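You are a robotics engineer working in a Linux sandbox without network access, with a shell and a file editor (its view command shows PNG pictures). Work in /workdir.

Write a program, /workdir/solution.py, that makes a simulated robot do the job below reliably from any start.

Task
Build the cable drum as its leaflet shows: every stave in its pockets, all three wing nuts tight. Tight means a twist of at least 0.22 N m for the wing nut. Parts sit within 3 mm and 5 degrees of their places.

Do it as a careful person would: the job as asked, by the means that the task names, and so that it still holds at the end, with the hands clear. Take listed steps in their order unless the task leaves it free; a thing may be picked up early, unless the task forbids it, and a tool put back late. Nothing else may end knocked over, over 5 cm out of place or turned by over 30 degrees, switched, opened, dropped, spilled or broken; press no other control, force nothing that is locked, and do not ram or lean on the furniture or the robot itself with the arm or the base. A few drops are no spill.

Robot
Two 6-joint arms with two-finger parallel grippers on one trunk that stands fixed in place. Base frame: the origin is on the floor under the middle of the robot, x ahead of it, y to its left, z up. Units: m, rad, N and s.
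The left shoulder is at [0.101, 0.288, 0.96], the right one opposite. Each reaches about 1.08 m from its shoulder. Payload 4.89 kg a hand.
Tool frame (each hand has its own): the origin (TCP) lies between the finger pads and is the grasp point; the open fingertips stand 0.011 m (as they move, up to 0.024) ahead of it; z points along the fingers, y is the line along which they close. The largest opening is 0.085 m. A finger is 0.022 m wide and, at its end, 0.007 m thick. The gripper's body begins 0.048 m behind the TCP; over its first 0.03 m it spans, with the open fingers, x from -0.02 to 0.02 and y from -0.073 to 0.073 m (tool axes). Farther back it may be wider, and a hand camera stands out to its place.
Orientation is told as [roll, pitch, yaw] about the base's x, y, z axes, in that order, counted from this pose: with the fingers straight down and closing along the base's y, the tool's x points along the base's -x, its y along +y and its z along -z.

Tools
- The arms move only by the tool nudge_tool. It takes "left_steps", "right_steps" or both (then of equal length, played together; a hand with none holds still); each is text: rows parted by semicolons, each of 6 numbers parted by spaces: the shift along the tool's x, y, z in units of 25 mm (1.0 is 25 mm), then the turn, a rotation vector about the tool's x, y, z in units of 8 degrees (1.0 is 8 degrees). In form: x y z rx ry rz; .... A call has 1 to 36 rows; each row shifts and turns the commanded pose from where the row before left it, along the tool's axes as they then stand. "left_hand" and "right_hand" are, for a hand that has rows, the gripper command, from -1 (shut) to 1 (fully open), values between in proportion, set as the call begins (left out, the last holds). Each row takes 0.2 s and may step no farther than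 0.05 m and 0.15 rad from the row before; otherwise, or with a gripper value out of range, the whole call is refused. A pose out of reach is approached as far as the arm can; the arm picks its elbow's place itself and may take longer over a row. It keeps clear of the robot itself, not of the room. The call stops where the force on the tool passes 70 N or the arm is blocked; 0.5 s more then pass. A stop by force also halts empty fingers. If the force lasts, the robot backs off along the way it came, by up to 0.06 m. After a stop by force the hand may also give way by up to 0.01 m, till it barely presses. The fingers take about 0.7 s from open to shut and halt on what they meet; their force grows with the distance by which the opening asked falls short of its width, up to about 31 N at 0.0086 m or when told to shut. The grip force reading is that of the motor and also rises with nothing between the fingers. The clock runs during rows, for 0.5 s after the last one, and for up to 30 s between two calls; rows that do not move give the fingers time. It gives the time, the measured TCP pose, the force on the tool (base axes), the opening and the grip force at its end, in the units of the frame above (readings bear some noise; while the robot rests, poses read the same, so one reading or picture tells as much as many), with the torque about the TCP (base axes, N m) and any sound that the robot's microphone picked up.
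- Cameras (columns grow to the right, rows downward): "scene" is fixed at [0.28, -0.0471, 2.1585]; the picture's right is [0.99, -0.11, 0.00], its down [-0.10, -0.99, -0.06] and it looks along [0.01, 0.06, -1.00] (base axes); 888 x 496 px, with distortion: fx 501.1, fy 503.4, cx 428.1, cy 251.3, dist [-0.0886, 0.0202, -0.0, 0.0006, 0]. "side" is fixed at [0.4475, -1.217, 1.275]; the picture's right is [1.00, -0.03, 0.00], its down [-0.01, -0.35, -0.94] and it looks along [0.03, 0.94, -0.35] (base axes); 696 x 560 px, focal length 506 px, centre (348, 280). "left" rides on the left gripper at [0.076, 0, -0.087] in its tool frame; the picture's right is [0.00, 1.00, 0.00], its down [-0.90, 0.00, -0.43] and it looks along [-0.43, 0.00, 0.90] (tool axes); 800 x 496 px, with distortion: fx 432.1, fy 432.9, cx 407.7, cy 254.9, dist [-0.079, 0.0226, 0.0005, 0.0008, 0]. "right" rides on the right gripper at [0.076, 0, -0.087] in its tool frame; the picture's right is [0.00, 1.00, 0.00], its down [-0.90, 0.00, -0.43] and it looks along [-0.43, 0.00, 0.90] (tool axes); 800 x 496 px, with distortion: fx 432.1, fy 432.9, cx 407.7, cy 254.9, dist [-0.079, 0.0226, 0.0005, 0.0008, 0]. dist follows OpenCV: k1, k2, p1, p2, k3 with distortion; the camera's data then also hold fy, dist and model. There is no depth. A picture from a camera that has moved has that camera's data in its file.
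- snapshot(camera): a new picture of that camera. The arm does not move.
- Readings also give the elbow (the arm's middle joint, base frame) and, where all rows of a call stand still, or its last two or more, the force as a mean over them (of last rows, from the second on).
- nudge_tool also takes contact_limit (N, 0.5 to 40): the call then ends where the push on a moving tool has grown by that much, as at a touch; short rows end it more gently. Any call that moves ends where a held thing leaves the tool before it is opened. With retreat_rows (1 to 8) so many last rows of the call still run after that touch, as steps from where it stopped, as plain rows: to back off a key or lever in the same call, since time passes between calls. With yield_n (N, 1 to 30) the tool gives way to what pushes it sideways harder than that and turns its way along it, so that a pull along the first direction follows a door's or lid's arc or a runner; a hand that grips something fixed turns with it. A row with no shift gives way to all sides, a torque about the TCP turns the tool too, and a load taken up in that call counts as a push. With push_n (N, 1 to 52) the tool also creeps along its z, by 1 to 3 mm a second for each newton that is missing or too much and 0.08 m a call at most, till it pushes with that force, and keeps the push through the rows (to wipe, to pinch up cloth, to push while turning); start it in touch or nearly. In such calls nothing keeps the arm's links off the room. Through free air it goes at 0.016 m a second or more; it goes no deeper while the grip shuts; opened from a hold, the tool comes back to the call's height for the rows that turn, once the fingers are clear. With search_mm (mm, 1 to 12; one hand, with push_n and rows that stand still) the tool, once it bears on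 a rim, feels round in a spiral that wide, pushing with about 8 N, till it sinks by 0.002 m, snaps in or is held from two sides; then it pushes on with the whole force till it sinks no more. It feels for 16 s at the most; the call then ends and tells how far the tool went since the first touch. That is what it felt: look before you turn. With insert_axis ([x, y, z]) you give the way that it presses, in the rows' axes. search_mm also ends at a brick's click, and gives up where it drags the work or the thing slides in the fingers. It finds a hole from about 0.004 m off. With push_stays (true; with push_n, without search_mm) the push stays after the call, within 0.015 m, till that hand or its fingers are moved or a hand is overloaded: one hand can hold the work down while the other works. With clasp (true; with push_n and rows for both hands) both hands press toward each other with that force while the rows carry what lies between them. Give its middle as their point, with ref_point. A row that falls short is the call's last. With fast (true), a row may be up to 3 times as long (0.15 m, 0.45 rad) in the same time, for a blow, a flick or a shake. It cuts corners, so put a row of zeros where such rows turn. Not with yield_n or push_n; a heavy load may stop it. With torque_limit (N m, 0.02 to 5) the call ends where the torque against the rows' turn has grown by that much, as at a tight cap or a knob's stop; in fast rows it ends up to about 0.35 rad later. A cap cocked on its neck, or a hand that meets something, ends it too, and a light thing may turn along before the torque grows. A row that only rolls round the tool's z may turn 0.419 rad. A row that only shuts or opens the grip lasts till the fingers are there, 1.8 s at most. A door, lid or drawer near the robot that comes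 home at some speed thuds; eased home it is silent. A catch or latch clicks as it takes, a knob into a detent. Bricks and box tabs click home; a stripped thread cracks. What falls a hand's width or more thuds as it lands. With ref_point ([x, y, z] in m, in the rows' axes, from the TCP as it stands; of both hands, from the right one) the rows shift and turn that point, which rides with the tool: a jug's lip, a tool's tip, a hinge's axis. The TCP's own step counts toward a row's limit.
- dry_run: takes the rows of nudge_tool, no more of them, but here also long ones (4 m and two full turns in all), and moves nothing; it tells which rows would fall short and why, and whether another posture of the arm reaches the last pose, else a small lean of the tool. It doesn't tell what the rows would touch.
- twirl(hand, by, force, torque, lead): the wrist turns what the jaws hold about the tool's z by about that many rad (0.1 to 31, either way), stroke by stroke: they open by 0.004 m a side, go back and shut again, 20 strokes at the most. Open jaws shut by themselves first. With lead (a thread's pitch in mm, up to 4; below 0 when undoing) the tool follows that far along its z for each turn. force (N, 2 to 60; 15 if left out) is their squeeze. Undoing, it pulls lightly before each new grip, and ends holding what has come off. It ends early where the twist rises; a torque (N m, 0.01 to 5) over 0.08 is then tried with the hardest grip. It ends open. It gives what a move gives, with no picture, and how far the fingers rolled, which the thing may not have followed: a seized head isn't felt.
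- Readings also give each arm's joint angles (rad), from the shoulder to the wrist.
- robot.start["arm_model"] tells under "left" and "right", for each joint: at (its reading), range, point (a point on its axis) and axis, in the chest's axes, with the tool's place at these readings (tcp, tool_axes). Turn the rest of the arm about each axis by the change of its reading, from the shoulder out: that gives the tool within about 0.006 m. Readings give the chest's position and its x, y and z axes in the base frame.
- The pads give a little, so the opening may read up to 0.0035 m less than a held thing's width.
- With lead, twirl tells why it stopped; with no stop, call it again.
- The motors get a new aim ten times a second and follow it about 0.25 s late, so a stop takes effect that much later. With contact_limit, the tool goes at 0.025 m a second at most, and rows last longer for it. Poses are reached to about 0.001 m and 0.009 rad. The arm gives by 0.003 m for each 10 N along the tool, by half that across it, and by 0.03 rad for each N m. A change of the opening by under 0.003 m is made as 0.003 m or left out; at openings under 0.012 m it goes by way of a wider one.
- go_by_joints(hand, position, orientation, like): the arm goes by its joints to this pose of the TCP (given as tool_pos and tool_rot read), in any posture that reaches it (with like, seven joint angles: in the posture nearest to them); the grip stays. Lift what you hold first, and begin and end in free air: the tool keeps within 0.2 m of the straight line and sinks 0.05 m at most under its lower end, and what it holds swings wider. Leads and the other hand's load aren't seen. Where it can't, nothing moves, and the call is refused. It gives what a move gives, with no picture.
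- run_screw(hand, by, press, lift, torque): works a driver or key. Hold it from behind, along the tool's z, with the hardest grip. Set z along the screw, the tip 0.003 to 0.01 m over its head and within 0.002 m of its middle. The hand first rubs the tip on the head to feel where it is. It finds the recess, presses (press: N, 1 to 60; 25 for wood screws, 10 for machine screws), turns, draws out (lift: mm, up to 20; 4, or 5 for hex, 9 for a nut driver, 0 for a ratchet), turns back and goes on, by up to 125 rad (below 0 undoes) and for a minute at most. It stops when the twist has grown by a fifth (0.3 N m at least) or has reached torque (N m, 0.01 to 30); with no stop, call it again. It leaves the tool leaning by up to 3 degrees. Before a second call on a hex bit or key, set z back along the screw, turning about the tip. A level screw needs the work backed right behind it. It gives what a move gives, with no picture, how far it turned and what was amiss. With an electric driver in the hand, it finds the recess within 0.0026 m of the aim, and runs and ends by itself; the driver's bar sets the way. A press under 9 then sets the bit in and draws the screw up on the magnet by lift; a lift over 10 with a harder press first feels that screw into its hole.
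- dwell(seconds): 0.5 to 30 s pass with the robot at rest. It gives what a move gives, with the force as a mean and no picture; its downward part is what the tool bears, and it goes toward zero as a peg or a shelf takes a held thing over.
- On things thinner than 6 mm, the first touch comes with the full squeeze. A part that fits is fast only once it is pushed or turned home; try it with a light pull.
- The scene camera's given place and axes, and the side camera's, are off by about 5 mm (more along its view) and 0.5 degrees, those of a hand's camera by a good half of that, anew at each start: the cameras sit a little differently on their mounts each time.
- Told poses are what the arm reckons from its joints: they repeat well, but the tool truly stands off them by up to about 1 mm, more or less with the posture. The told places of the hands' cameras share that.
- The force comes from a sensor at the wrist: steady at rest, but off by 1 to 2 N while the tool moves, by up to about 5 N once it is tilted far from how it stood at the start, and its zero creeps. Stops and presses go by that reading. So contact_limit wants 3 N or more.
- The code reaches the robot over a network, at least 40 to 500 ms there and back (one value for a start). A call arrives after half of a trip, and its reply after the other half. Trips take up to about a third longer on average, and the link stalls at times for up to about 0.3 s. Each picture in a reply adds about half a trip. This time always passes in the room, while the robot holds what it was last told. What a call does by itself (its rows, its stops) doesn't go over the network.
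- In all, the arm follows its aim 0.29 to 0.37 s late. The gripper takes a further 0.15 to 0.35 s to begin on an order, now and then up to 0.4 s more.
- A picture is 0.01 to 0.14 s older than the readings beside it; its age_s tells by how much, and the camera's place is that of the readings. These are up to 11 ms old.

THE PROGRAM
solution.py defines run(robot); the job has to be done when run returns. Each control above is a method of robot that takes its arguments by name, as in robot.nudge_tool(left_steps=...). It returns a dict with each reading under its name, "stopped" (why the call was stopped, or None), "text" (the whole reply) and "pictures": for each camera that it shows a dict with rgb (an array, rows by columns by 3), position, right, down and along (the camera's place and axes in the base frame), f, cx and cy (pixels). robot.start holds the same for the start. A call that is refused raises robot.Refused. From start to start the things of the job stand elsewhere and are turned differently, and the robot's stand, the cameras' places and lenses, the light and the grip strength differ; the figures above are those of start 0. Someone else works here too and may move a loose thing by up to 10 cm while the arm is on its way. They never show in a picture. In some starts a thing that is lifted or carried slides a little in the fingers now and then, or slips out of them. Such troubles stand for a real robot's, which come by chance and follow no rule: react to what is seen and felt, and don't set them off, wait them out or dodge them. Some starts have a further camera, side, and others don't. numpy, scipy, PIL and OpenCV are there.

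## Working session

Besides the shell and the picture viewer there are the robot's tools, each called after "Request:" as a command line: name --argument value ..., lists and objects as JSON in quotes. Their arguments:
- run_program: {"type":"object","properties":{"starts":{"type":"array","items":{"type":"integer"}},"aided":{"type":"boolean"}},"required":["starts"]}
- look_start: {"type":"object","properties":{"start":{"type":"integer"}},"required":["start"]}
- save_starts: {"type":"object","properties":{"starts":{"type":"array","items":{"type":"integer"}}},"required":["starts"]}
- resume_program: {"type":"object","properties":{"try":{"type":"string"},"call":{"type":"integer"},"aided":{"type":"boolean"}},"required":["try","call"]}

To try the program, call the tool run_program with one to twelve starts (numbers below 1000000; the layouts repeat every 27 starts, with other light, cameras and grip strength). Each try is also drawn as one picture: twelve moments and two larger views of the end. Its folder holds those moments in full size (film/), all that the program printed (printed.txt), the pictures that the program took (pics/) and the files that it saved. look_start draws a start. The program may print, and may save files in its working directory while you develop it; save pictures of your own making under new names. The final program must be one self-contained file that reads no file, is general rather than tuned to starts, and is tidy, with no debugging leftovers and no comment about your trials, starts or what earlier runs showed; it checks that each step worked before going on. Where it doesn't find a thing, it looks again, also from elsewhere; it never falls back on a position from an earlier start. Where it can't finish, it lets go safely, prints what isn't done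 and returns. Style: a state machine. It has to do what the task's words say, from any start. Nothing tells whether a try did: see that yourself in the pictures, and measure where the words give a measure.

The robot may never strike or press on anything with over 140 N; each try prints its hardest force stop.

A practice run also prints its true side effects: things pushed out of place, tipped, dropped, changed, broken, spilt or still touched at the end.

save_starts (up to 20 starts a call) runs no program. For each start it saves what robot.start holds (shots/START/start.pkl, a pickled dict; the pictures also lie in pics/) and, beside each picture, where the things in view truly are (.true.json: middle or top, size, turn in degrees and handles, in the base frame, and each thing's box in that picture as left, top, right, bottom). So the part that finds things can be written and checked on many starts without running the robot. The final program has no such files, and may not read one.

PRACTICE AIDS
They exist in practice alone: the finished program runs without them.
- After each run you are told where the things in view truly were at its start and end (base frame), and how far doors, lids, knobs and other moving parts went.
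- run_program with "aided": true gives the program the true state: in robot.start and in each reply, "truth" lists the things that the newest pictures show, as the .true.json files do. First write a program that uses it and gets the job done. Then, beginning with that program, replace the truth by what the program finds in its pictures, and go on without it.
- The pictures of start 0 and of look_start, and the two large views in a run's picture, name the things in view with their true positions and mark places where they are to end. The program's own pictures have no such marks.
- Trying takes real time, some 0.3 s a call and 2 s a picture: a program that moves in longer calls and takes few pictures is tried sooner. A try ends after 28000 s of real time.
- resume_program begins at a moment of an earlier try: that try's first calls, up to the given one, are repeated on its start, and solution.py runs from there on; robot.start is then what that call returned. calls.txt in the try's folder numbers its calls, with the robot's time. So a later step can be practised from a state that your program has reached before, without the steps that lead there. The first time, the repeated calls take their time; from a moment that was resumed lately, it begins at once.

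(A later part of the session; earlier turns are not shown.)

```bash
cd /workdir && ls -la . src dev runs | head -120 && wc -l src/*
```

```text
.:
total 152
drwxr-xr-x 12 agent agent   4096 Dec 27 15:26 .
drwxr-xr-x 22 root  root    4096 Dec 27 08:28 ..
drwxr-xr-x  2 agent agent   4096 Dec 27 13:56 dev
drwxr-xr-x  2 agent agent   4096 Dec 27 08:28 pics
drwxr-xr-x 46 agent agent   4096 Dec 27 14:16 runs
drwxr-xr-x 32 agent agent   4096 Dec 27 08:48 shots
-rw-r--r--  1 agent agent 103206 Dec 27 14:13 solution.py
drwxr-xr-x  2 agent agent   4096 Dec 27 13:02 src
drwxr-xr-x  2 agent agent   4096 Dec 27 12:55 src_012
drwxr-xr-x  2 agent agent   4096 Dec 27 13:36 src_013
drwxr-xr-x  2 agent agent   4096 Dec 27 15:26 src_014
drwxr-xr-x  3 agent agent   4096 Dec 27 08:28 start0
drwxr-xr-x  2 agent agent   4096 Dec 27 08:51 v

dev:
total 100
drwxr-xr-x  2 agent agent 4096 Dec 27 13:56 .
drwxr-xr-x 12 agent agent 4096 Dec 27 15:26 ..
-rw-r--r--  1 agent agent  527 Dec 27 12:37 around.py
-rw-r--r--  1 agent agent 3920 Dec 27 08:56 base.py
-rw-r--r--  1 agent agent  315 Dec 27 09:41 build.py
-rw-r--r--  1 agent agent  991 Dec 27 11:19 calls.py
-rw-r--r--  1 agent agent   44 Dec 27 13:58 cfg.py
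-rw-r--r--  1 agent agent 1719 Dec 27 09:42 e7.py
-rw-r--r--  1 agent agent 1658 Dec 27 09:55 e8.py
-rw-r--r--  1 agent agent  516 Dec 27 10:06 e9.py
-rw-r--r--  1 agent agent 4610 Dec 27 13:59 fake.py
-rw-r--r--  1 agent agent 5835 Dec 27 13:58 harness.py
-rw-r--r--  1 agent agent 2714 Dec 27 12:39 holds.py
-rw-r--r--  1 agent agent 8734 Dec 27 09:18 lib.py
-rw-r--r--  1 agent agent  766 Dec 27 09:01 mont.py
-rw-r--r--  1 agent agent 4408 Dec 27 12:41 off.py
-rw-r--r--  1 agent agent  141 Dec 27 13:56 sub.py
-rw-r--r--  1 agent agent 1698 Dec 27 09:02 vis0.py
-rw-r--r--  1 agent agent 2365 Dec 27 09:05 vis1.py
-rw-r--r--  1 agent agent 2159 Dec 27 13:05 x_drops.py

runs:
total 368
drwxr-xr-x 46 agent agent   4096 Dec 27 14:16 .
drwxr-xr-x 12 agent agent   4096 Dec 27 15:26 ..
drwxr-xr-x  4 agent agent   4096 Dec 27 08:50 003_start0
drwxr-xr-x  4 agent agent   4096 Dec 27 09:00 004_start0
drwxr-xr-x  4 agent agent   4096 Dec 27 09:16 005_start0
drwxr-xr-x  4 agent agent   4096 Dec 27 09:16 005_start17
drwxr-xr-x  4 agent agent   4096 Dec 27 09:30 006_start0
drwxr-xr-x  4 agent agent   4096 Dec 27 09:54 007_start0
drwxr-xr-x  4 agent agent   4096 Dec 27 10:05 008_start0
drwxr-xr-x  4 agent agent   4096 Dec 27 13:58 009_start1
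drwxr-xr-x  4 agent agent   4096 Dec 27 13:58 009_start10
drwxr-xr-x  4 agent agent   4096 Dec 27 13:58 009_start11
drwxr-xr-x  4 agent agent   4096 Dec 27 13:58 009_start12
drwxr-xr-x  4 agent agent   4096 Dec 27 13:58 009_start2
drwxr-xr-x  4 agent agent   4096 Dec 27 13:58 009_start3
drwxr-xr-x  4 agent agent   4096 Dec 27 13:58 009_start4
drwxr-xr-x  4 agent agent   4096 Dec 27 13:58 009_start5
drwxr-xr-x  4 agent agent   4096 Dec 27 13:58 009_start6
drwxr-xr-x  4 agent agent   4096 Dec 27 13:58 009_start7
drwxr-xr-x  4 agent agent   4096 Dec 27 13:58 009_start8
drwxr-xr-x  4 agent agent   4096 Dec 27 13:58 009_start9
drwxr-xr-x  4 agent agent   4096 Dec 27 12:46 010_start1
drwxr-xr-x  4 agent agent   4096 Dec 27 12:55 010_start2
drwxr-xr-x  4 agent agent   4096 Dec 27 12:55 010_start6
drwxr-xr-x  4 agent agent   4096 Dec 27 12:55 010_start9
drwxr-xr-x  4 agent agent   4096 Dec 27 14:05 011_start2
drwxr-xr-x  4 agent agent   4096 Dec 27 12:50 012_start10
drwxr-xr-x  4 agent agent   4096 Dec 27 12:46 012_start11
drwxr-xr-x  4 agent agent   4096 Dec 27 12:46 012_start12
drwxr-xr-x  4 agent agent   4096 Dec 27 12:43 012_start3
drwxr-xr-x  4 agent agent   4096 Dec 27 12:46 012_start4
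drwxr-xr-x  4 agent agent   4096 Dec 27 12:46 012_start5
drwxr-xr-x  4 agent agent   4096 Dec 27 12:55 012_start7
drwxr-xr-x  4 agent agent   4096 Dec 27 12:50 012_start8
drwxr-xr-x  4 agent agent   4096 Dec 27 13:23 013_start13
drwxr-xr-x  4 agent agent   4096 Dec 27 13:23 013_start14
drwxr-xr-x  4 agent agent   4096 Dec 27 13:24 013_start15
drwxr-xr-x  4 agent agent   4096 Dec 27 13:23 013_start16
drwxr-xr-x  4 agent agent   4096 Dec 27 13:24 013_start17
drwxr-xr-x  4 agent agent   4096 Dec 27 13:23 013_start18
drwxr-xr-x  4 agent agent   4096 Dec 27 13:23 013_start19
drwxr-xr-x  4 agent agent   4096 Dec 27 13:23 013_start20
-rw-r--r--  1 agent agent  15411 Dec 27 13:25 013_truth.pkl
drwxr-xr-x  4 agent agent   4096 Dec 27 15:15 014_start21
drwxr-xr-x  4 agent agent   4096 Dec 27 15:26 014_start22
drwxr-xr-x  4 agent agent   4096 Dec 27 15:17 014_start23
drwxr-xr-x  4 agent agent   4096 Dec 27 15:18 014_start24
-rw-r--r--  1 agent agent 170408 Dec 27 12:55 holds.pkl

src:
total 120
drwxr-xr-x  2 agent agent  4096 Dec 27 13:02 .
drwxr-xr-x 12 agent agent  4096 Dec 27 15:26 ..
-rw-r--r--  1 agent agent  7481 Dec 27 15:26 a_geom.py
-rw-r--r--  1 agent agent 17939 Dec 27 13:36 b_vision.py
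-rw-r--r--  1 agent agent 16630 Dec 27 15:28 c_bench.py
-rw-r--r--  1 agent agent 12541 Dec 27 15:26 d_world.py
-rw-r--r--  1 agent agent 14557 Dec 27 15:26 e_plan.py
-rw-r--r--  1 agent agent  8107 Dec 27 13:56 f_arm.py
-rw-r--r--  1 agent agent 21122 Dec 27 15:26 g_job.py
  223 src/a_geom.py
  345 src/b_vision.py
  309 src/c_bench.py
  223 src/d_world.py
  264 src/e_plan.py
  165 src/f_arm.py
  448 src/g_job.py
 1977 total
```

```bash
cd /workdir && cat src/a_geom.py src/b_vision.py
```

```text
"""Build the cable drum: base flange, nine staves, top flange, three washers, three wing nuts."""
import copy
import functools
import itertools
from collections import namedtuple
from enum import Enum, auto

import cv2
import numpy as np
from scipy.spatial import ConvexHull
from scipy.spatial.transform import Rotation

deg = np.radians
ORIGIN = np.zeros(3)
EX, EY, EZ = np.eye(3)
LEVEL = EX + EY


class Trouble(Exception):
    """A step went wrong; the message says how."""


# ---------------------------------------------------------------- the kit (m)
FLANGE_R, FLANGE_T, AXLE_R = 0.125, 0.015, 0.0128
POCKET_R, POCKET_L, POCKET_W, POCKET_D = 0.0753, 0.047, 0.0129, 0.008
BOLT_CIRCLE, BOLT_R, TIP_R, BOLT_H, HOLE_R, PITCH = 0.0503, 0.004, 0.003, 0.117, 0.0049, 0.00125
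BUSH_R, BUSH_BORE, BUSH_H = 0.020, 0.013, 0.016
STAVE_W, STAVE_T, STAVE_L, BEVEL, BEVEL_L = 0.046, 0.012, 0.100, 0.0019, 0.003
RACK_STEP, RACK_HALF, RACK_H, RACK_FLOOR = (0.072, 0.055), (0.105, 0.071), 0.021, 0.006
WASHER_R, WASHER_T, WASHER_BORE = 0.014, 0.008, 0.0045
NUT_SPAN, NUT_R, NUT_H, NUT_WIDEST, WING_T = 0.038, 0.008, 0.021, 0.0145, 0.0044
WING_W, WING_END, WING_ACROSS = 0.0096, np.array([0.0166, 0, 0.0191]), np.array([0.848, 0, -0.53])
COVER_H = STAVE_L - 2 * POCKET_D + FLANGE_T     # top face of the top flange over that of the base
BOLT_OUT = BOLT_H - COVER_H                     # how far the bolts stand out of the top flange


# ---------------------------------------------------------------- poses
def rot(v):
    return Rotation.from_rotvec(v).as_matrix()


def rx(a):
    return rot(EX * a)


def ry(a):
    return rot(EY * a)


def rz(a):
    return rot(EZ * a)


def wrap(a, period=2 * np.pi):
    return (a + period / 2) % period - period / 2


def unit(v):
    return v / np.linalg.norm(v, axis=-1, keepdims=True)


def heading(v):
    return np.arctan2(v[1], v[0])


def outward(a):
    return np.array([np.cos(a), np.sin(a), 0.0])


def angles(n):
    return np.arange(n) * 2 * np.pi / n


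def ring(n):
    return np.array([outward(a) for a in angles(n)])


def apart(a, b):
    """Distance over the ground."""
    return np.linalg.norm(np.asarray(a)[..., :2] - np.asarray(b)[..., :2], axis=-1)


def swing(a, b):
    """Rotation vector of the shortest turn from direction a to direction b."""
    axis = np.cross(a, b)
    s = np.linalg.norm(axis)
    return np.zeros(3) if s < 1e-9 else axis / s * np.arctan2(s, a @ b)


def box(xs, ys, zs):
    return np.array([[x, y, z] for x in xs for y in ys for z in zs], float)


def cylinder(radius, low, high, centre=ORIGIN, n=24):
    return np.r_[ring(n) * radius + EZ * low, ring(n) * radius + EZ * high] + centre


class Pose:
    def __init__(self, p=(0, 0, 0), R=None):
        self.p = np.array(p, float)
        self.R = np.eye(3) if R is None else R

    def __matmul__(self, other):
        return Pose(self.p + self.R @ other.p, self.R @ other.R)

    def __call__(self, points):
        return np.asarray(points, float) @ self.R.T + self.p

    def inv(self):
        return Pose(-self.R.T @ self.p, self.R.T)

    def moved(self, shift):
        return Pose(self.p + shift, self.R)

    def at_height(self, z):
        return Pose([self.p[0], self.p[1], z], self.R)

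    def raised(self, by):
        return self.moved(EZ * by)

    def spun(self, angle):
        return Pose(self.p, self.R @ rz(angle))

    def nudged(self, twist):
        return self @ Pose(twist[:3], rot(twist[3:]))

    def angle_to(self, other):
        return Rotation.from_matrix(self.R.T @ other.R).magnitude()

    @property
    def yaw(self):
        return heading(self.R[:, 0])

    @property
    def lean(self):
        """Angle of the z axis to the vertical, whichever way it points."""
        return np.arccos(min(1.0, abs(self.R[2, 2])))


# A flange's pose: the middle of its top face, with x toward a bolt or a bolt hole.
BOLTS = ring(3) * BOLT_CIRCLE
POCKETS = [Pose(outward(a) * POCKET_R + EZ * (STAVE_L / 2 - POCKET_D), rz(a + np.pi / 2)) for a in angles(9) + deg(20)]
SLOTS = [Pose([i * RACK_STEP[0], j * RACK_STEP[1], RACK_FLOOR + STAVE_L / 2]) for j in (-1, 0, 1) for i in (-1, 0, 1)]


# ---------------------------------------------------------------- the robot
DOWN = np.diag([-1.0, 1.0, -1.0])
MIRROR = {"right": np.eye(3), "left": np.diag([1.0, -1.0, 1.0])}
ARM_BASE = np.array([0.06, -0.42, 0.96])        # of the right arm; the left one mirrors it
SIDE, WRIST, HAND = 0.134, 0.100, 0.242
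STRETCH, ROLL_LIMIT = 0.808, 2.95
OPEN, FINGER_HALF = 0.085, 0.011
CAMERA = Pose([0.076, 0, -0.087], ry(-np.arctan2(0.4306, 0.9025)) @ rz(np.pi / 2))


def facing(yaw=0.0, tilt=0.0):
    """Fingers down, then tilted toward the heading yaw; the camera rides on the side away from it."""
    return rz(yaw) @ ry(-tilt) @ DOWN


def fingertip(width):
    """How far the fingertips stand ahead of the TCP at this opening."""
    return np.sqrt(0.05715 ** 2 - (width / 2 - 0.0056) ** 2) - 0.0322


def finger_solids(width):
    """Pads, fingers and links as convex solids in the tool frame."""
    half, tip = width / 2, fingertip(width)
    solids = []
    for s in (1, -1):
        solids += [box((-FINGER_HALF, FINGER_HALF), (s * half, s * (half + 0.0068)), (tip - 0.038, tip)),
                   np.r_[box((-0.008, 0.008), (s * (half + 0.005), s * (half + 0.012)), (tip - 0.009,)),
                         box((-0.014, 0.014), (s * (half + 0.003), s * (half + 0.022)), (tip - 0.052, tip - 0.036))],
                   np.r_[box((-0.02, 0.02), (s * (half + 0.002), s * (half + 0.022)), (tip - 0.055, tip - 0.043)),
                         box((-0.014, 0.014), (s * 0.03, s * (0.052 + half / 2)), (-0.065,))]]
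    return solids


BODY = [box((-0.02, 0.02), (-0.073, 0.073), (-0.078, -0.048)), box((-0.055, 0.045), (-0.045, 0.045), (-0.16, -0.078)),
        CAMERA(box((-0.024, 0.024), (-0.024, 0.024), (-0.03, 0.003))), box((-0.05, 0.05), (-0.05, 0.05), (-0.3, -0.16))]

Posture = namedtuple("Posture", "stretch pitch bend roll wrists")


def posture(side, pose):
    """Elbow-up inverse kinematics, as far as planning needs it."""
    flip = MIRROR[side]
    R = flip @ pose.R @ flip
    outer = flip @ pose.p - HAND * R[:, 2]
    w = outer - ARM_BASE
    pan = heading(w) - np.arcsin(min(1.0, SIDE / np.hypot(w[0], w[1])))
    ahead, across = outward(pan), outward(pan + np.pi / 2)
    bend = np.arccos(np.clip(R[:, 2] @ across, -1, 1))
    dip = np.arctan2(-R[:, 2] @ ahead, -R[2, 2])
    link = ahead * np.cos(dip) - EZ * np.sin(dip)
    inner = outer - WRIST * link
    stretch = np.hypot((inner - ARM_BASE) @ ahead, inner[2] - ARM_BASE[2])
    roll = np.arctan2(R[:, 1] @ link, -R[:, 0] @ link) * flip[1, 1]
    return Posture(stretch, dip, bend, roll, np.array([outer, inner, inner - SIDE * across]) @ flip)


def reachable(side, pose):
    q = posture(side, pose)
    return 0.3 < q.stretch < STRETCH and abs(q.roll) < ROLL_LIMIT and 0.45 < q.bend < 2.7 and -1.2 < q.pitch < 0.9


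def drawn_in(side, pose):
    """The pose, drawn toward the arm's base as far as its reach demands."""
    inward = unit((MIRROR[side] @ ARM_BASE - pose.p) * LEVEL)
    for _ in range(5):
        excess = posture(side, pose).stretch - STRETCH
        if excess < 0:
            break
        pose = pose.moved(inward * (excess + 0.001))
    return pose


def distance_from(side, points):
    return apart(points, MIRROR[side] @ ARM_BASE)


def sides_by_distance(point):
    return sorted(MIRROR, key=lambda side: distance_from(side, point))


# ---------------------------------------------------------------- pictures
MAT = np.array([0.63, 1.0, 0.83])               # colour of the bench mat once a camera's cast is taken out
CHANNELS = {"red": (1, 0, 0),                   # wood against the mat and against holes
            "bare": (1, -MAT[0], 0),            # anything but the mat
            "warm": (0.5, 0.5, -(1 + MAT[0]) / (2 * MAT[2])),       # wood and brass against the mat
            "brass": (0.3, 0.3, -1)}            # brass and staves against the flanges


class View:
    """One picture of a hand camera, with the camera's pose in the base frame."""

    def __init__(self, picture, tool=Pose(), mount=CAMERA, width=OPEN, balance=(1, 1, 1)):
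        self.rgb = cv2.GaussianBlur(picture["rgb"] * np.array(balance, np.float32), (0, 0), 0.7)
        self.focal = np.array([picture["f"], picture.get("fy", picture["f"])], float)
        self.centre = np.array([picture["cx"], picture["cy"]], float)
        self.dist = np.array(picture.get("dist", np.zeros(5)), float)
        self.tool, self.camera = tool, tool @ mount
        self.images = {name: self.rgb @ np.array(weights, np.float32) for name, weights in CHANNELS.items()}
        light = cv2.GaussianBlur(self.rgb.max(2), (0, 0), 0.8) + 6
        bare, warm = (cv2.GaussianBlur(self.images[name], (0, 0), 0.8) / light for name in ("bare", "warm"))
        red, _, blue = cv2.split(cv2.GaussianBlur(self.rgb, (0, 0), 0.8))
        amber = np.clip(14 * (0.52 - blue / (red + 1)), -1, 1)      # staves and nuts are more amber than the flanges
        masks = {"is_warm": warm > 0.2, "is_grey": (bare > 0.13) & (warm <= 0.2), "is_mat": (bare <= 0.13) & (warm <= 0.2),
                 "is_amber": (warm > 0.2) & (amber > 0.3), "is_wood": (warm > 0.2) & (amber <= 0.3)}
        self.images.update({name: mask.astype(np.float32) for name, mask in masks.items()}, colour=self.rgb, amber=amber,
                           steel=100 * self.rgb.min(2) / (light + 2))
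        self.shown = 1 - self.fill([tool(s) for s in finger_solids(width)], 1)
        self.shown[:3], self.shown[-3:], self.shown[:, :3], self.shown[:, -3:] = 0, 0, 0, 0

    def project(self, points):
        q = (np.asarray(points) - self.camera.p) @ self.camera.R
        depth = np.maximum(q[..., 2], 1e-3)
        x, y = np.clip(q[..., 0] / depth, -3, 3), np.clip(q[..., 1] / depth, -3, 3)
        r = x * x + y * y
        k1, k2, p1, p2, k3 = self.dist
        gain = 1 + r * (k1 + r * (k2 + r * k3))
        return np.stack([x * gain + 2 * p1 * x * y + p2 * (r + 2 * x * x),
                         y * gain + p1 * (r + 2 * y * y) + 2 * p2 * x * y], -1) * self.focal + self.centre

    @staticmethod
    def sample(image, pixels):
        grid = np.asarray(pixels, np.float32)
        flat = grid.reshape(-1, grid.shape[-2], 2)
        values = cv2.remap(image, flat[..., 0], flat[..., 1], cv2.INTER_LINEAR, borderValue=0)
        return values.reshape(grid.shape[:-1] + image.shape[2:])

    def fill(self, solids, grow):
        """Mask of convex solids, given by their corners in the base frame."""
        mask = np.zeros(self.rgb.shape[:2], np.uint8)
        for corners in solids:
            hull = cv2.convexHull(np.round(self.project(corners) * 8).astype(np.int32))
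            cv2.fillConvexPoly(mask, hull, 1, shift=3)
        return cv2.dilate(mask, np.ones((2 * grow + 1,) * 2, np.uint8)).astype(np.float32)

    def behind(self, solids, grow=2):
        """The same view without what these solids hide."""
        view = copy.copy(self)
        view.shown = self.shown * (1 - self.fill(solids, grow))
        return view


def gather(views, points, *names):
    """The mean of each named image at these points over the views that show them, and how many views do."""
    sums = np.zeros((len(names) + 1,) + np.shape(points)[:-1], np.float32)
    for view in views:
        pixels = view.project(points)
        shown = view.sample(view.shown, pixels) > 0.99
        sums += np.array([view.sample(view.images[name], pixels) for name in names] + [shown]) * shown
    return (*(sums[:-1] / np.maximum(sums[-1], 1)), sums[-1])


def share(views, points, name):
    """The mean of an image over the points of each set, as far as they are shown."""
    values, count = gather(views, points, name)
    return (values * count).sum(-1) / np.maximum(count.sum(-1), 1)


# ---------------------------------------------------------------- shapes
def line(a, b, count, bright, margin=0.08):
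    """Points of an edge, each with the edge's direction and the way to its brighter side."""
    a, b = np.array(a, float), np.array(b, float)
    return np.array([[a + (b - a) * t, unit(b - a), bright] for t in np.linspace(margin, 1 - margin, count)])


def circle(centre, radius, count, bright):
    return np.array([[centre + e * radius, np.cross(EZ, e), bright * e] for e in ring(count)])


def rectangle(pose, half_x, half_y, counts, bright):
    edges = []
    for s in (1, -1):
        edges.append(line(pose((-half_x, s * half_y, 0)), pose((half_x, s * half_y, 0)), counts[0], s * bright * pose.R[:, 1]))
        edges.append(line(pose((s * half_x, -half_y, 0)), pose((s * half_x, half_y, 0)), counts[1], s * bright * pose.R[:, 0], 0.25))
    return np.concatenate(edges)


class Drawing:
    """A part known by fixed edges, which show in one channel."""

    def __init__(self, channel, edges):
        self.channel, self.fixed = channel, np.concatenate(edges)

    def edges(self, view, pose):
        return self.fixed


class Outline:
    """A part known by the outline of a few convex pieces."""

    def __init__(self, channel, pieces):
        self.channel, self.pieces = channel, pieces

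    def edges(self, view, pose):
        eye = pose.inv()(view.camera.p)
        flats = [view.project(pose(p)).astype(np.float32) for p in self.pieces]
        orders = [cv2.convexHull(f, returnPoints=False).ravel() for f in flats]
        found = []
        for k, (piece, flat, order) in enumerate(zip(self.pieces, flats, orders)):
            others = [f[o] for j, (f, o) in enumerate(zip(flats, orders)) if j != k]
            for i, j in zip(order, np.roll(order, -1)):
                count = int(min(16, np.ceil(np.linalg.norm(flat[j] - flat[i]) / 4 - 0.3)))
                if count < 1:
                    continue
                along = unit(piece[j] - piece[i])
                inward = unit(np.cross(along, piece[i] - eye))
                inward *= np.sign(inward @ (piece.mean(0) - piece[i]))
                for t in (np.arange(count) + 0.5) / count:
                    pixel = tuple(map(float, flat[i] + (flat[j] - flat[i]) * t))
                    if all(cv2.pointPolygonTest(o, pixel, True) < -2 for o in others):
                        found.append([piece[i] + (piece[j] - piece[i]) * t, along, inward])
        return np.array(found).reshape(-1, 3, 3)


class Block:
    """A convex part known by all the edges that face the camera."""

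    def __init__(self, corners):
        hull = ConvexHull(corners)
        self.channel = "colour"
        self.creases = [(*corners[np.intersect1d(hull.simplices[i], hull.simplices[j])], hull.equations[[i, j]])
                        for i, near in enumerate(hull.neighbors) for j in near
                        if i < j and hull.equations[i, :3] @ hull.equations[j, :3] < 0.999]

    def edges(self, view, pose):
        eye, found = pose.inv()(view.camera.p), [np.zeros((0, 3, 3))]
        for a, b, planes in self.creases:
            count = int(min(12, np.linalg.norm(np.subtract(*view.project(pose([a, b])))) / 4))
            if count > 2 and (planes @ np.r_[eye, 1] > 0.001).any():
                found.append(line(a, b, count, unit(np.cross(b - a, a - eye))))
        return np.concatenate(found)


def finger_edges():
    """The light strip on each open finger and the far edges of its pad, in the tool frame."""
    half, tip, root = 0.0426, 0.011, -0.0265
    edges = []
    for s in (1, -1):
        inner, outer = s * (half + 0.00144), s * (half + 0.0065)
        edges += [line((FINGER_HALF, inner, root), (FINGER_HALF, inner, tip - 0.002), 14, s * EY),
                  line((FINGER_HALF, outer, root), (FINGER_HALF, outer, tip - 0.002), 14, -s * EY),
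                  line((FINGER_HALF, inner, root), (FINGER_HALF, outer, root), 7, EZ, 0.2),
                  line((-FINGER_HALF, s * half, root), (-FINGER_HALF, s * half, tip - 0.002), 14, EX),
                  line((-0.008, s * half, tip), (0.008, s * half, tip), 7, EZ)]
    return edges


def nut_pieces():
    """Origin in the middle of the base, z up the bore, x along the wings."""
    wing = np.array([[7.1, 3.0], [14.9, 7.4], [19.0, 14.3], [18.1, 20.1], [12.2, 21.2], [5.2, 10.0]]) / 1000
    hub = np.r_[ring(16) * 0.0086, ring(16) * 0.0072 + EZ * 0.0102]
    return [hub] + [np.array([[s * u, v, h] for u, h in wing for v in (-0.0022, 0.0022)]) for s in (1, -1)]


def stave_corners():
    """Origin in the middle, x along the width, y through the thickness, z along the length."""
    w, t, h = STAVE_W / 2, STAVE_T / 2, STAVE_L / 2
    return np.r_[box((-w, w), (-t, t), (BEVEL_L - h, h - BEVEL_L)), box((BEVEL - w, w - BEVEL), (BEVEL - t, t - BEVEL), (-h, h))]


PIECES = {"stave": [stave_corners()], "nut": nut_pieces(), "washer": [cylinder(WASHER_R, 0, WASHER_T)],
          "cover": [cylinder(FLANGE_R, -FLANGE_T, 0, n=48), cylinder(BUSH_R, 0, BUSH_H)],
          "base": [cylinder(FLANGE_R, -FLANGE_T, 0, n=48)] + [cylinder(BOLT_R, 0, BOLT_H, b, 8) for b in BOLTS],
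          "rack": [box((-RACK_HALF[0], RACK_HALF[0]), (-RACK_HALF[1], RACK_HALF[1]), (0, RACK_H))]}

FINGERS = Drawing("colour", finger_edges())
RIM = Drawing("red", [circle(ORIGIN, FLANGE_R, 90, -1)])
POCKET_RING = Drawing("red", [rectangle(p.at_height(0), POCKET_L / 2, POCKET_W / 2, (8, 3), 1) for p in POCKETS])
BASE = Drawing("red", [RIM.fixed, POCKET_RING.fixed, circle(ORIGIN, AXLE_R, 20, 1)])
COVER = Drawing("red", [RIM.fixed] + [circle(b, HOLE_R, 20, 1) for b in BOLTS])
BOLT_END = Outline("steel", [np.r_[cylinder(BOLT_R, 0, BOLT_OUT - 0.003), ring(24) * TIP_R + EZ * BOLT_OUT]])
BOLT_ENDS = Outline("steel", [BOLT_END.pieces[0] + b + EZ * COVER_H for b in BOLTS])
RACK = Outline("bare", PIECES["rack"])
RACKED = Drawing("red", [rectangle(s.raised(STAVE_L / 2), (STAVE_W - BEVEL) / 2, (STAVE_T - BEVEL) / 2, (6, 2), -1) for s in SLOTS]
                 + [rectangle(s.at_height(RACK_H), POCKET_L / 2, POCKET_W / 2, (6, 2), 1) for s in SLOTS])
WASHER = Drawing("steel", [circle(EZ * WASHER_T, WASHER_R - 0.0002, 48, -1), circle(EZ * WASHER_T, WASHER_BORE, 20, 1)])
NUT = Outline("brass", PIECES["nut"])
STAVE = Outline("brass", PIECES["stave"])
STAVE_CLOSE = Block(stave_corners())


# ---------------------------------------------------------------- fitting shapes to pictures
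def seek(view, shape, pose, reach):
    """Look across each of the shape's edges for the strongest step in the picture."""
    edges = shape.edges(view, pose)
    if len(edges):
        edges = edges[view.sample(view.shown, view.project(pose(edges[:, 0]))) > 0.99]
    if not len(edges):
        return np.zeros((0, 3)), np.zeros((0, 2)), np.zeros((0, 2)), 0
    pixels = view.project(pose(edges[:, 0]))
    along = unit(view.project(pose(edges[:, 0] + 1e-4 * edges[:, 1])) - pixels)
    normal = along[:, ::-1] * (1, -1)
    side = ((view.project(pose(edges[:, 0] + 1e-4 * edges[:, 2])) - pixels) * normal).sum(1)
    normal[side < 0] *= -1
    steps = np.arange(-reach - 1.5, reach + 1.6, 0.5)
    lines = pixels[:, None] + steps[None, :, None] * normal[:, None]
    profile = np.mean([view.sample(view.images[shape.channel], lines + k * along[:, None]) for k in (-1.2, 0, 1.2)], axis=0)
    slope = profile[:, 2:] - profile[:, :-2]
    if slope.ndim == 3:
        slope = np.linalg.norm(slope, axis=2)
    rows, peak = np.arange(len(slope)), slope[:, 1:-1].argmax(1) + 1
    before, top, after = slope[rows, peak - 1], slope[rows, peak], slope[rows, peak + 1]
    offset = steps[peak + 1] + 0.25 * (before - after) / np.minimum(before - 2 * top + after, -1e-6)
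    good = (top > 2.5) & (top >= before) & (top >= after)
    return edges[good, 0], (pixels + normal * offset[:, None])[good], normal[good], len(edges)


Fit = namedtuple("Fit", "pose support count")
ON_PLANE = np.array([0.004, 0.004, 0, 0, 0, 0.05])


def fit(views, shape, pose, slack, reaches=(6, 3, 2), frame=None):
    """Move the shape onto the edges seen. slack: how far it may shift and turn along the frame's axes (0: not)."""
    slack = np.array(slack, float)
    free = np.eye(6)[slack > 0] * slack[slack > 0, None]
    x = np.zeros(len(free))
    frame = frame or pose
    within = frame.inv() @ pose

    def posed(x):
        return frame.nudged(x @ free) @ within

    def misses(x):
        now = posed(x)
        return np.concatenate([((v.project(now(p)) - q) * n).sum(1) for v, (p, q, n, _) in zip(views, seen)])

    for reach in reaches:
        seen = [seek(v, shape, posed(x), reach) for v in views]
        for scale in (reach / 2, reach / 3, reach / 4, reach / 4):
            r = misses(x)
            J = np.array([(misses(x + 1e-3 * e) - r) * 1e3 for e in np.eye(len(x))]).T
            weight = 0.5 / (1 + (r / scale) ** 2)
            x = x - np.linalg.solve(J.T @ (J * weight[:, None]) + np.eye(len(x)), J.T @ (r * weight) + x)
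    count = int((np.abs(misses(x)) < 0.9).sum())
    return Fit(posed(x), count / max(1, sum(s[3] for s in seen)), count)


def best_fit(fits):
    return max(fits, key=lambda f: f.count * f.support)


def in_colour(shape):
    """The same shape, sought by any step in colour: sharper, but only for a close start."""
    shape = copy.copy(shape)
    shape.channel = "colour"
    return shape


def track(views, shape, pose, slack, frame=None):
    """A fit from a start that is a few pixels off at the most."""
    rough = fit(views, shape, pose, slack, (5, 3), frame)
    return fit(views, in_colour(shape), rough.pose, np.array(slack) / 2, (2,), rough.pose @ pose.inv() @ (frame or pose))


def best_guess(views, shape, guesses, step, limit=25):
    """The pose under which the two sides of the shape's edges differ most."""
    frames = np.array([np.r_[g.R.T, [g.p]] for g in guesses])
    score = np.zeros(len(guesses))
    for view in views:
        edges = shape.edges(view, guesses[len(guesses) // 2])
        if len(edges):
            sides = [view.project(np.c_[edges[:, 0] + s * edges[:, 2], np.ones(len(edges))] @ frames) for s in (step, -step)]
            bright, dark = (view.sample(view.images[shape.channel], pixels) for pixels in sides)
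            contrast = np.linalg.norm(bright - dark, axis=2) if bright.ndim == 3 else bright - dark
            shown = np.minimum(*(view.sample(view.shown, pixels) for pixels in sides)) > 0.99
            score += (np.clip(contrast, -limit / 4, limit) * shown).sum(1)
    return guesses[score.argmax()]


def around(pose, *spans, frame=None):
    """Poses on a grid about this one; a span is (axis of the frame, 0 to 5; reach; step)."""
    frame = frame or pose
    within = frame.inv() @ pose
    twists = np.zeros((1, 6))
    for axis, reach, step in spans:
        count = round(reach / step)
        twists = (twists[:, None] + np.outer(np.arange(-count, count + 1) * step, np.eye(6)[axis])).reshape(-1, 6)
    turns = Rotation.from_rotvec(twists[:, 3:]).as_matrix()
    return [frame @ Pose(t[:3], R) @ within for t, R in zip(twists, turns)]


def placed(p, R, points):
    """The points under each of many poses, which are given as an array of places and an array of turns."""
    return points @ R.transpose(0, 2, 1) + p[:, None]


def evolve(score, p, R, shift, turn, flock=200, brood=12):
    """Random search: the best poses of each region are shaken ever more gently. Gives (score, pose), the best first."""
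    rng, value = np.random.default_rng(0), score(p, R)
    order = np.argsort(-value)
    regions = np.round(np.c_[p / (3 * shift), np.abs(R[:, 2]) / (3 * turn)])
    order = order[np.sort(np.unique(regions[order], axis=0, return_index=True)[1])]
    for scale in np.geomspace(1, 0.06, 30):
        order = order[:int(flock * max(scale, 0.3))]
        p, R, value = p[order], R[order], value[order]
        ps = np.repeat(p, brood, 0) + rng.normal(0, shift * scale, (len(p) * brood, 3))
        Rs = Rotation.from_rotvec(rng.normal(0, turn * scale, ps.shape)).as_matrix() @ np.repeat(R, brood, 0)
        values = score(ps, Rs)
        best = values.reshape(-1, brood).argmax(1) + np.arange(len(p)) * brood
        better = values[best] > value
        p[better], R[better], value[better] = ps[best[better]], Rs[best[better]], values[best[better]]
        order = np.argsort(-value)
    return [(value[i], Pose(p[i], R[i])) for i in order]


def find_mount(pictures):
    """Where the camera truly sits on its hand, from the open fingers in its pictures."""
    views = [View(p) for p in pictures]
    for view in views:
        view.shown = np.ones_like(view.shown)
        view.images["light"] = 60 * np.log(view.rgb.min(2) + 10)
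    strips = Drawing("light", [FINGERS.fixed[FINGERS.fixed[:, 0, 0] == FINGER_HALF]])
    shifts = around(Pose(), (0, 0.009, 0.0006), (1, 0.009, 0.0006), (2, 0.009, 0.0015))
    slack = [0.005] * 3 + [0.004] * 3
    rough = fit(views, FINGERS, best_guess(views, strips, shifts, 0.0008), slack, (4, 2)).pose
    found = max((fit(views, FINGERS, pose, slack, (3, 2, 2)) for pose in around(rough, (2, 0.009, 0.0015))), key=lambda f: f.count)
    return found.pose.inv() @ CAMERA if found.support > 0.8 else None


def find_balance(pictures):
    """Gains that give the bench mat its true colour in this camera's pictures."""
    rgb = np.concatenate([cv2.blur(v.rgb, (7, 7))[v.shown > 0] for v in map(View, pictures)])
    mat = rgb[(rgb[:, 0] < 0.75 * rgb[:, 1]) & (rgb[:, 2] < 1.05 * rgb[:, 1]) & (rgb[:, 1] > 25)]
    return MAT / np.median(mat / mat[:, 1:2], axis=0) if len(mat) > 20000 else None
```

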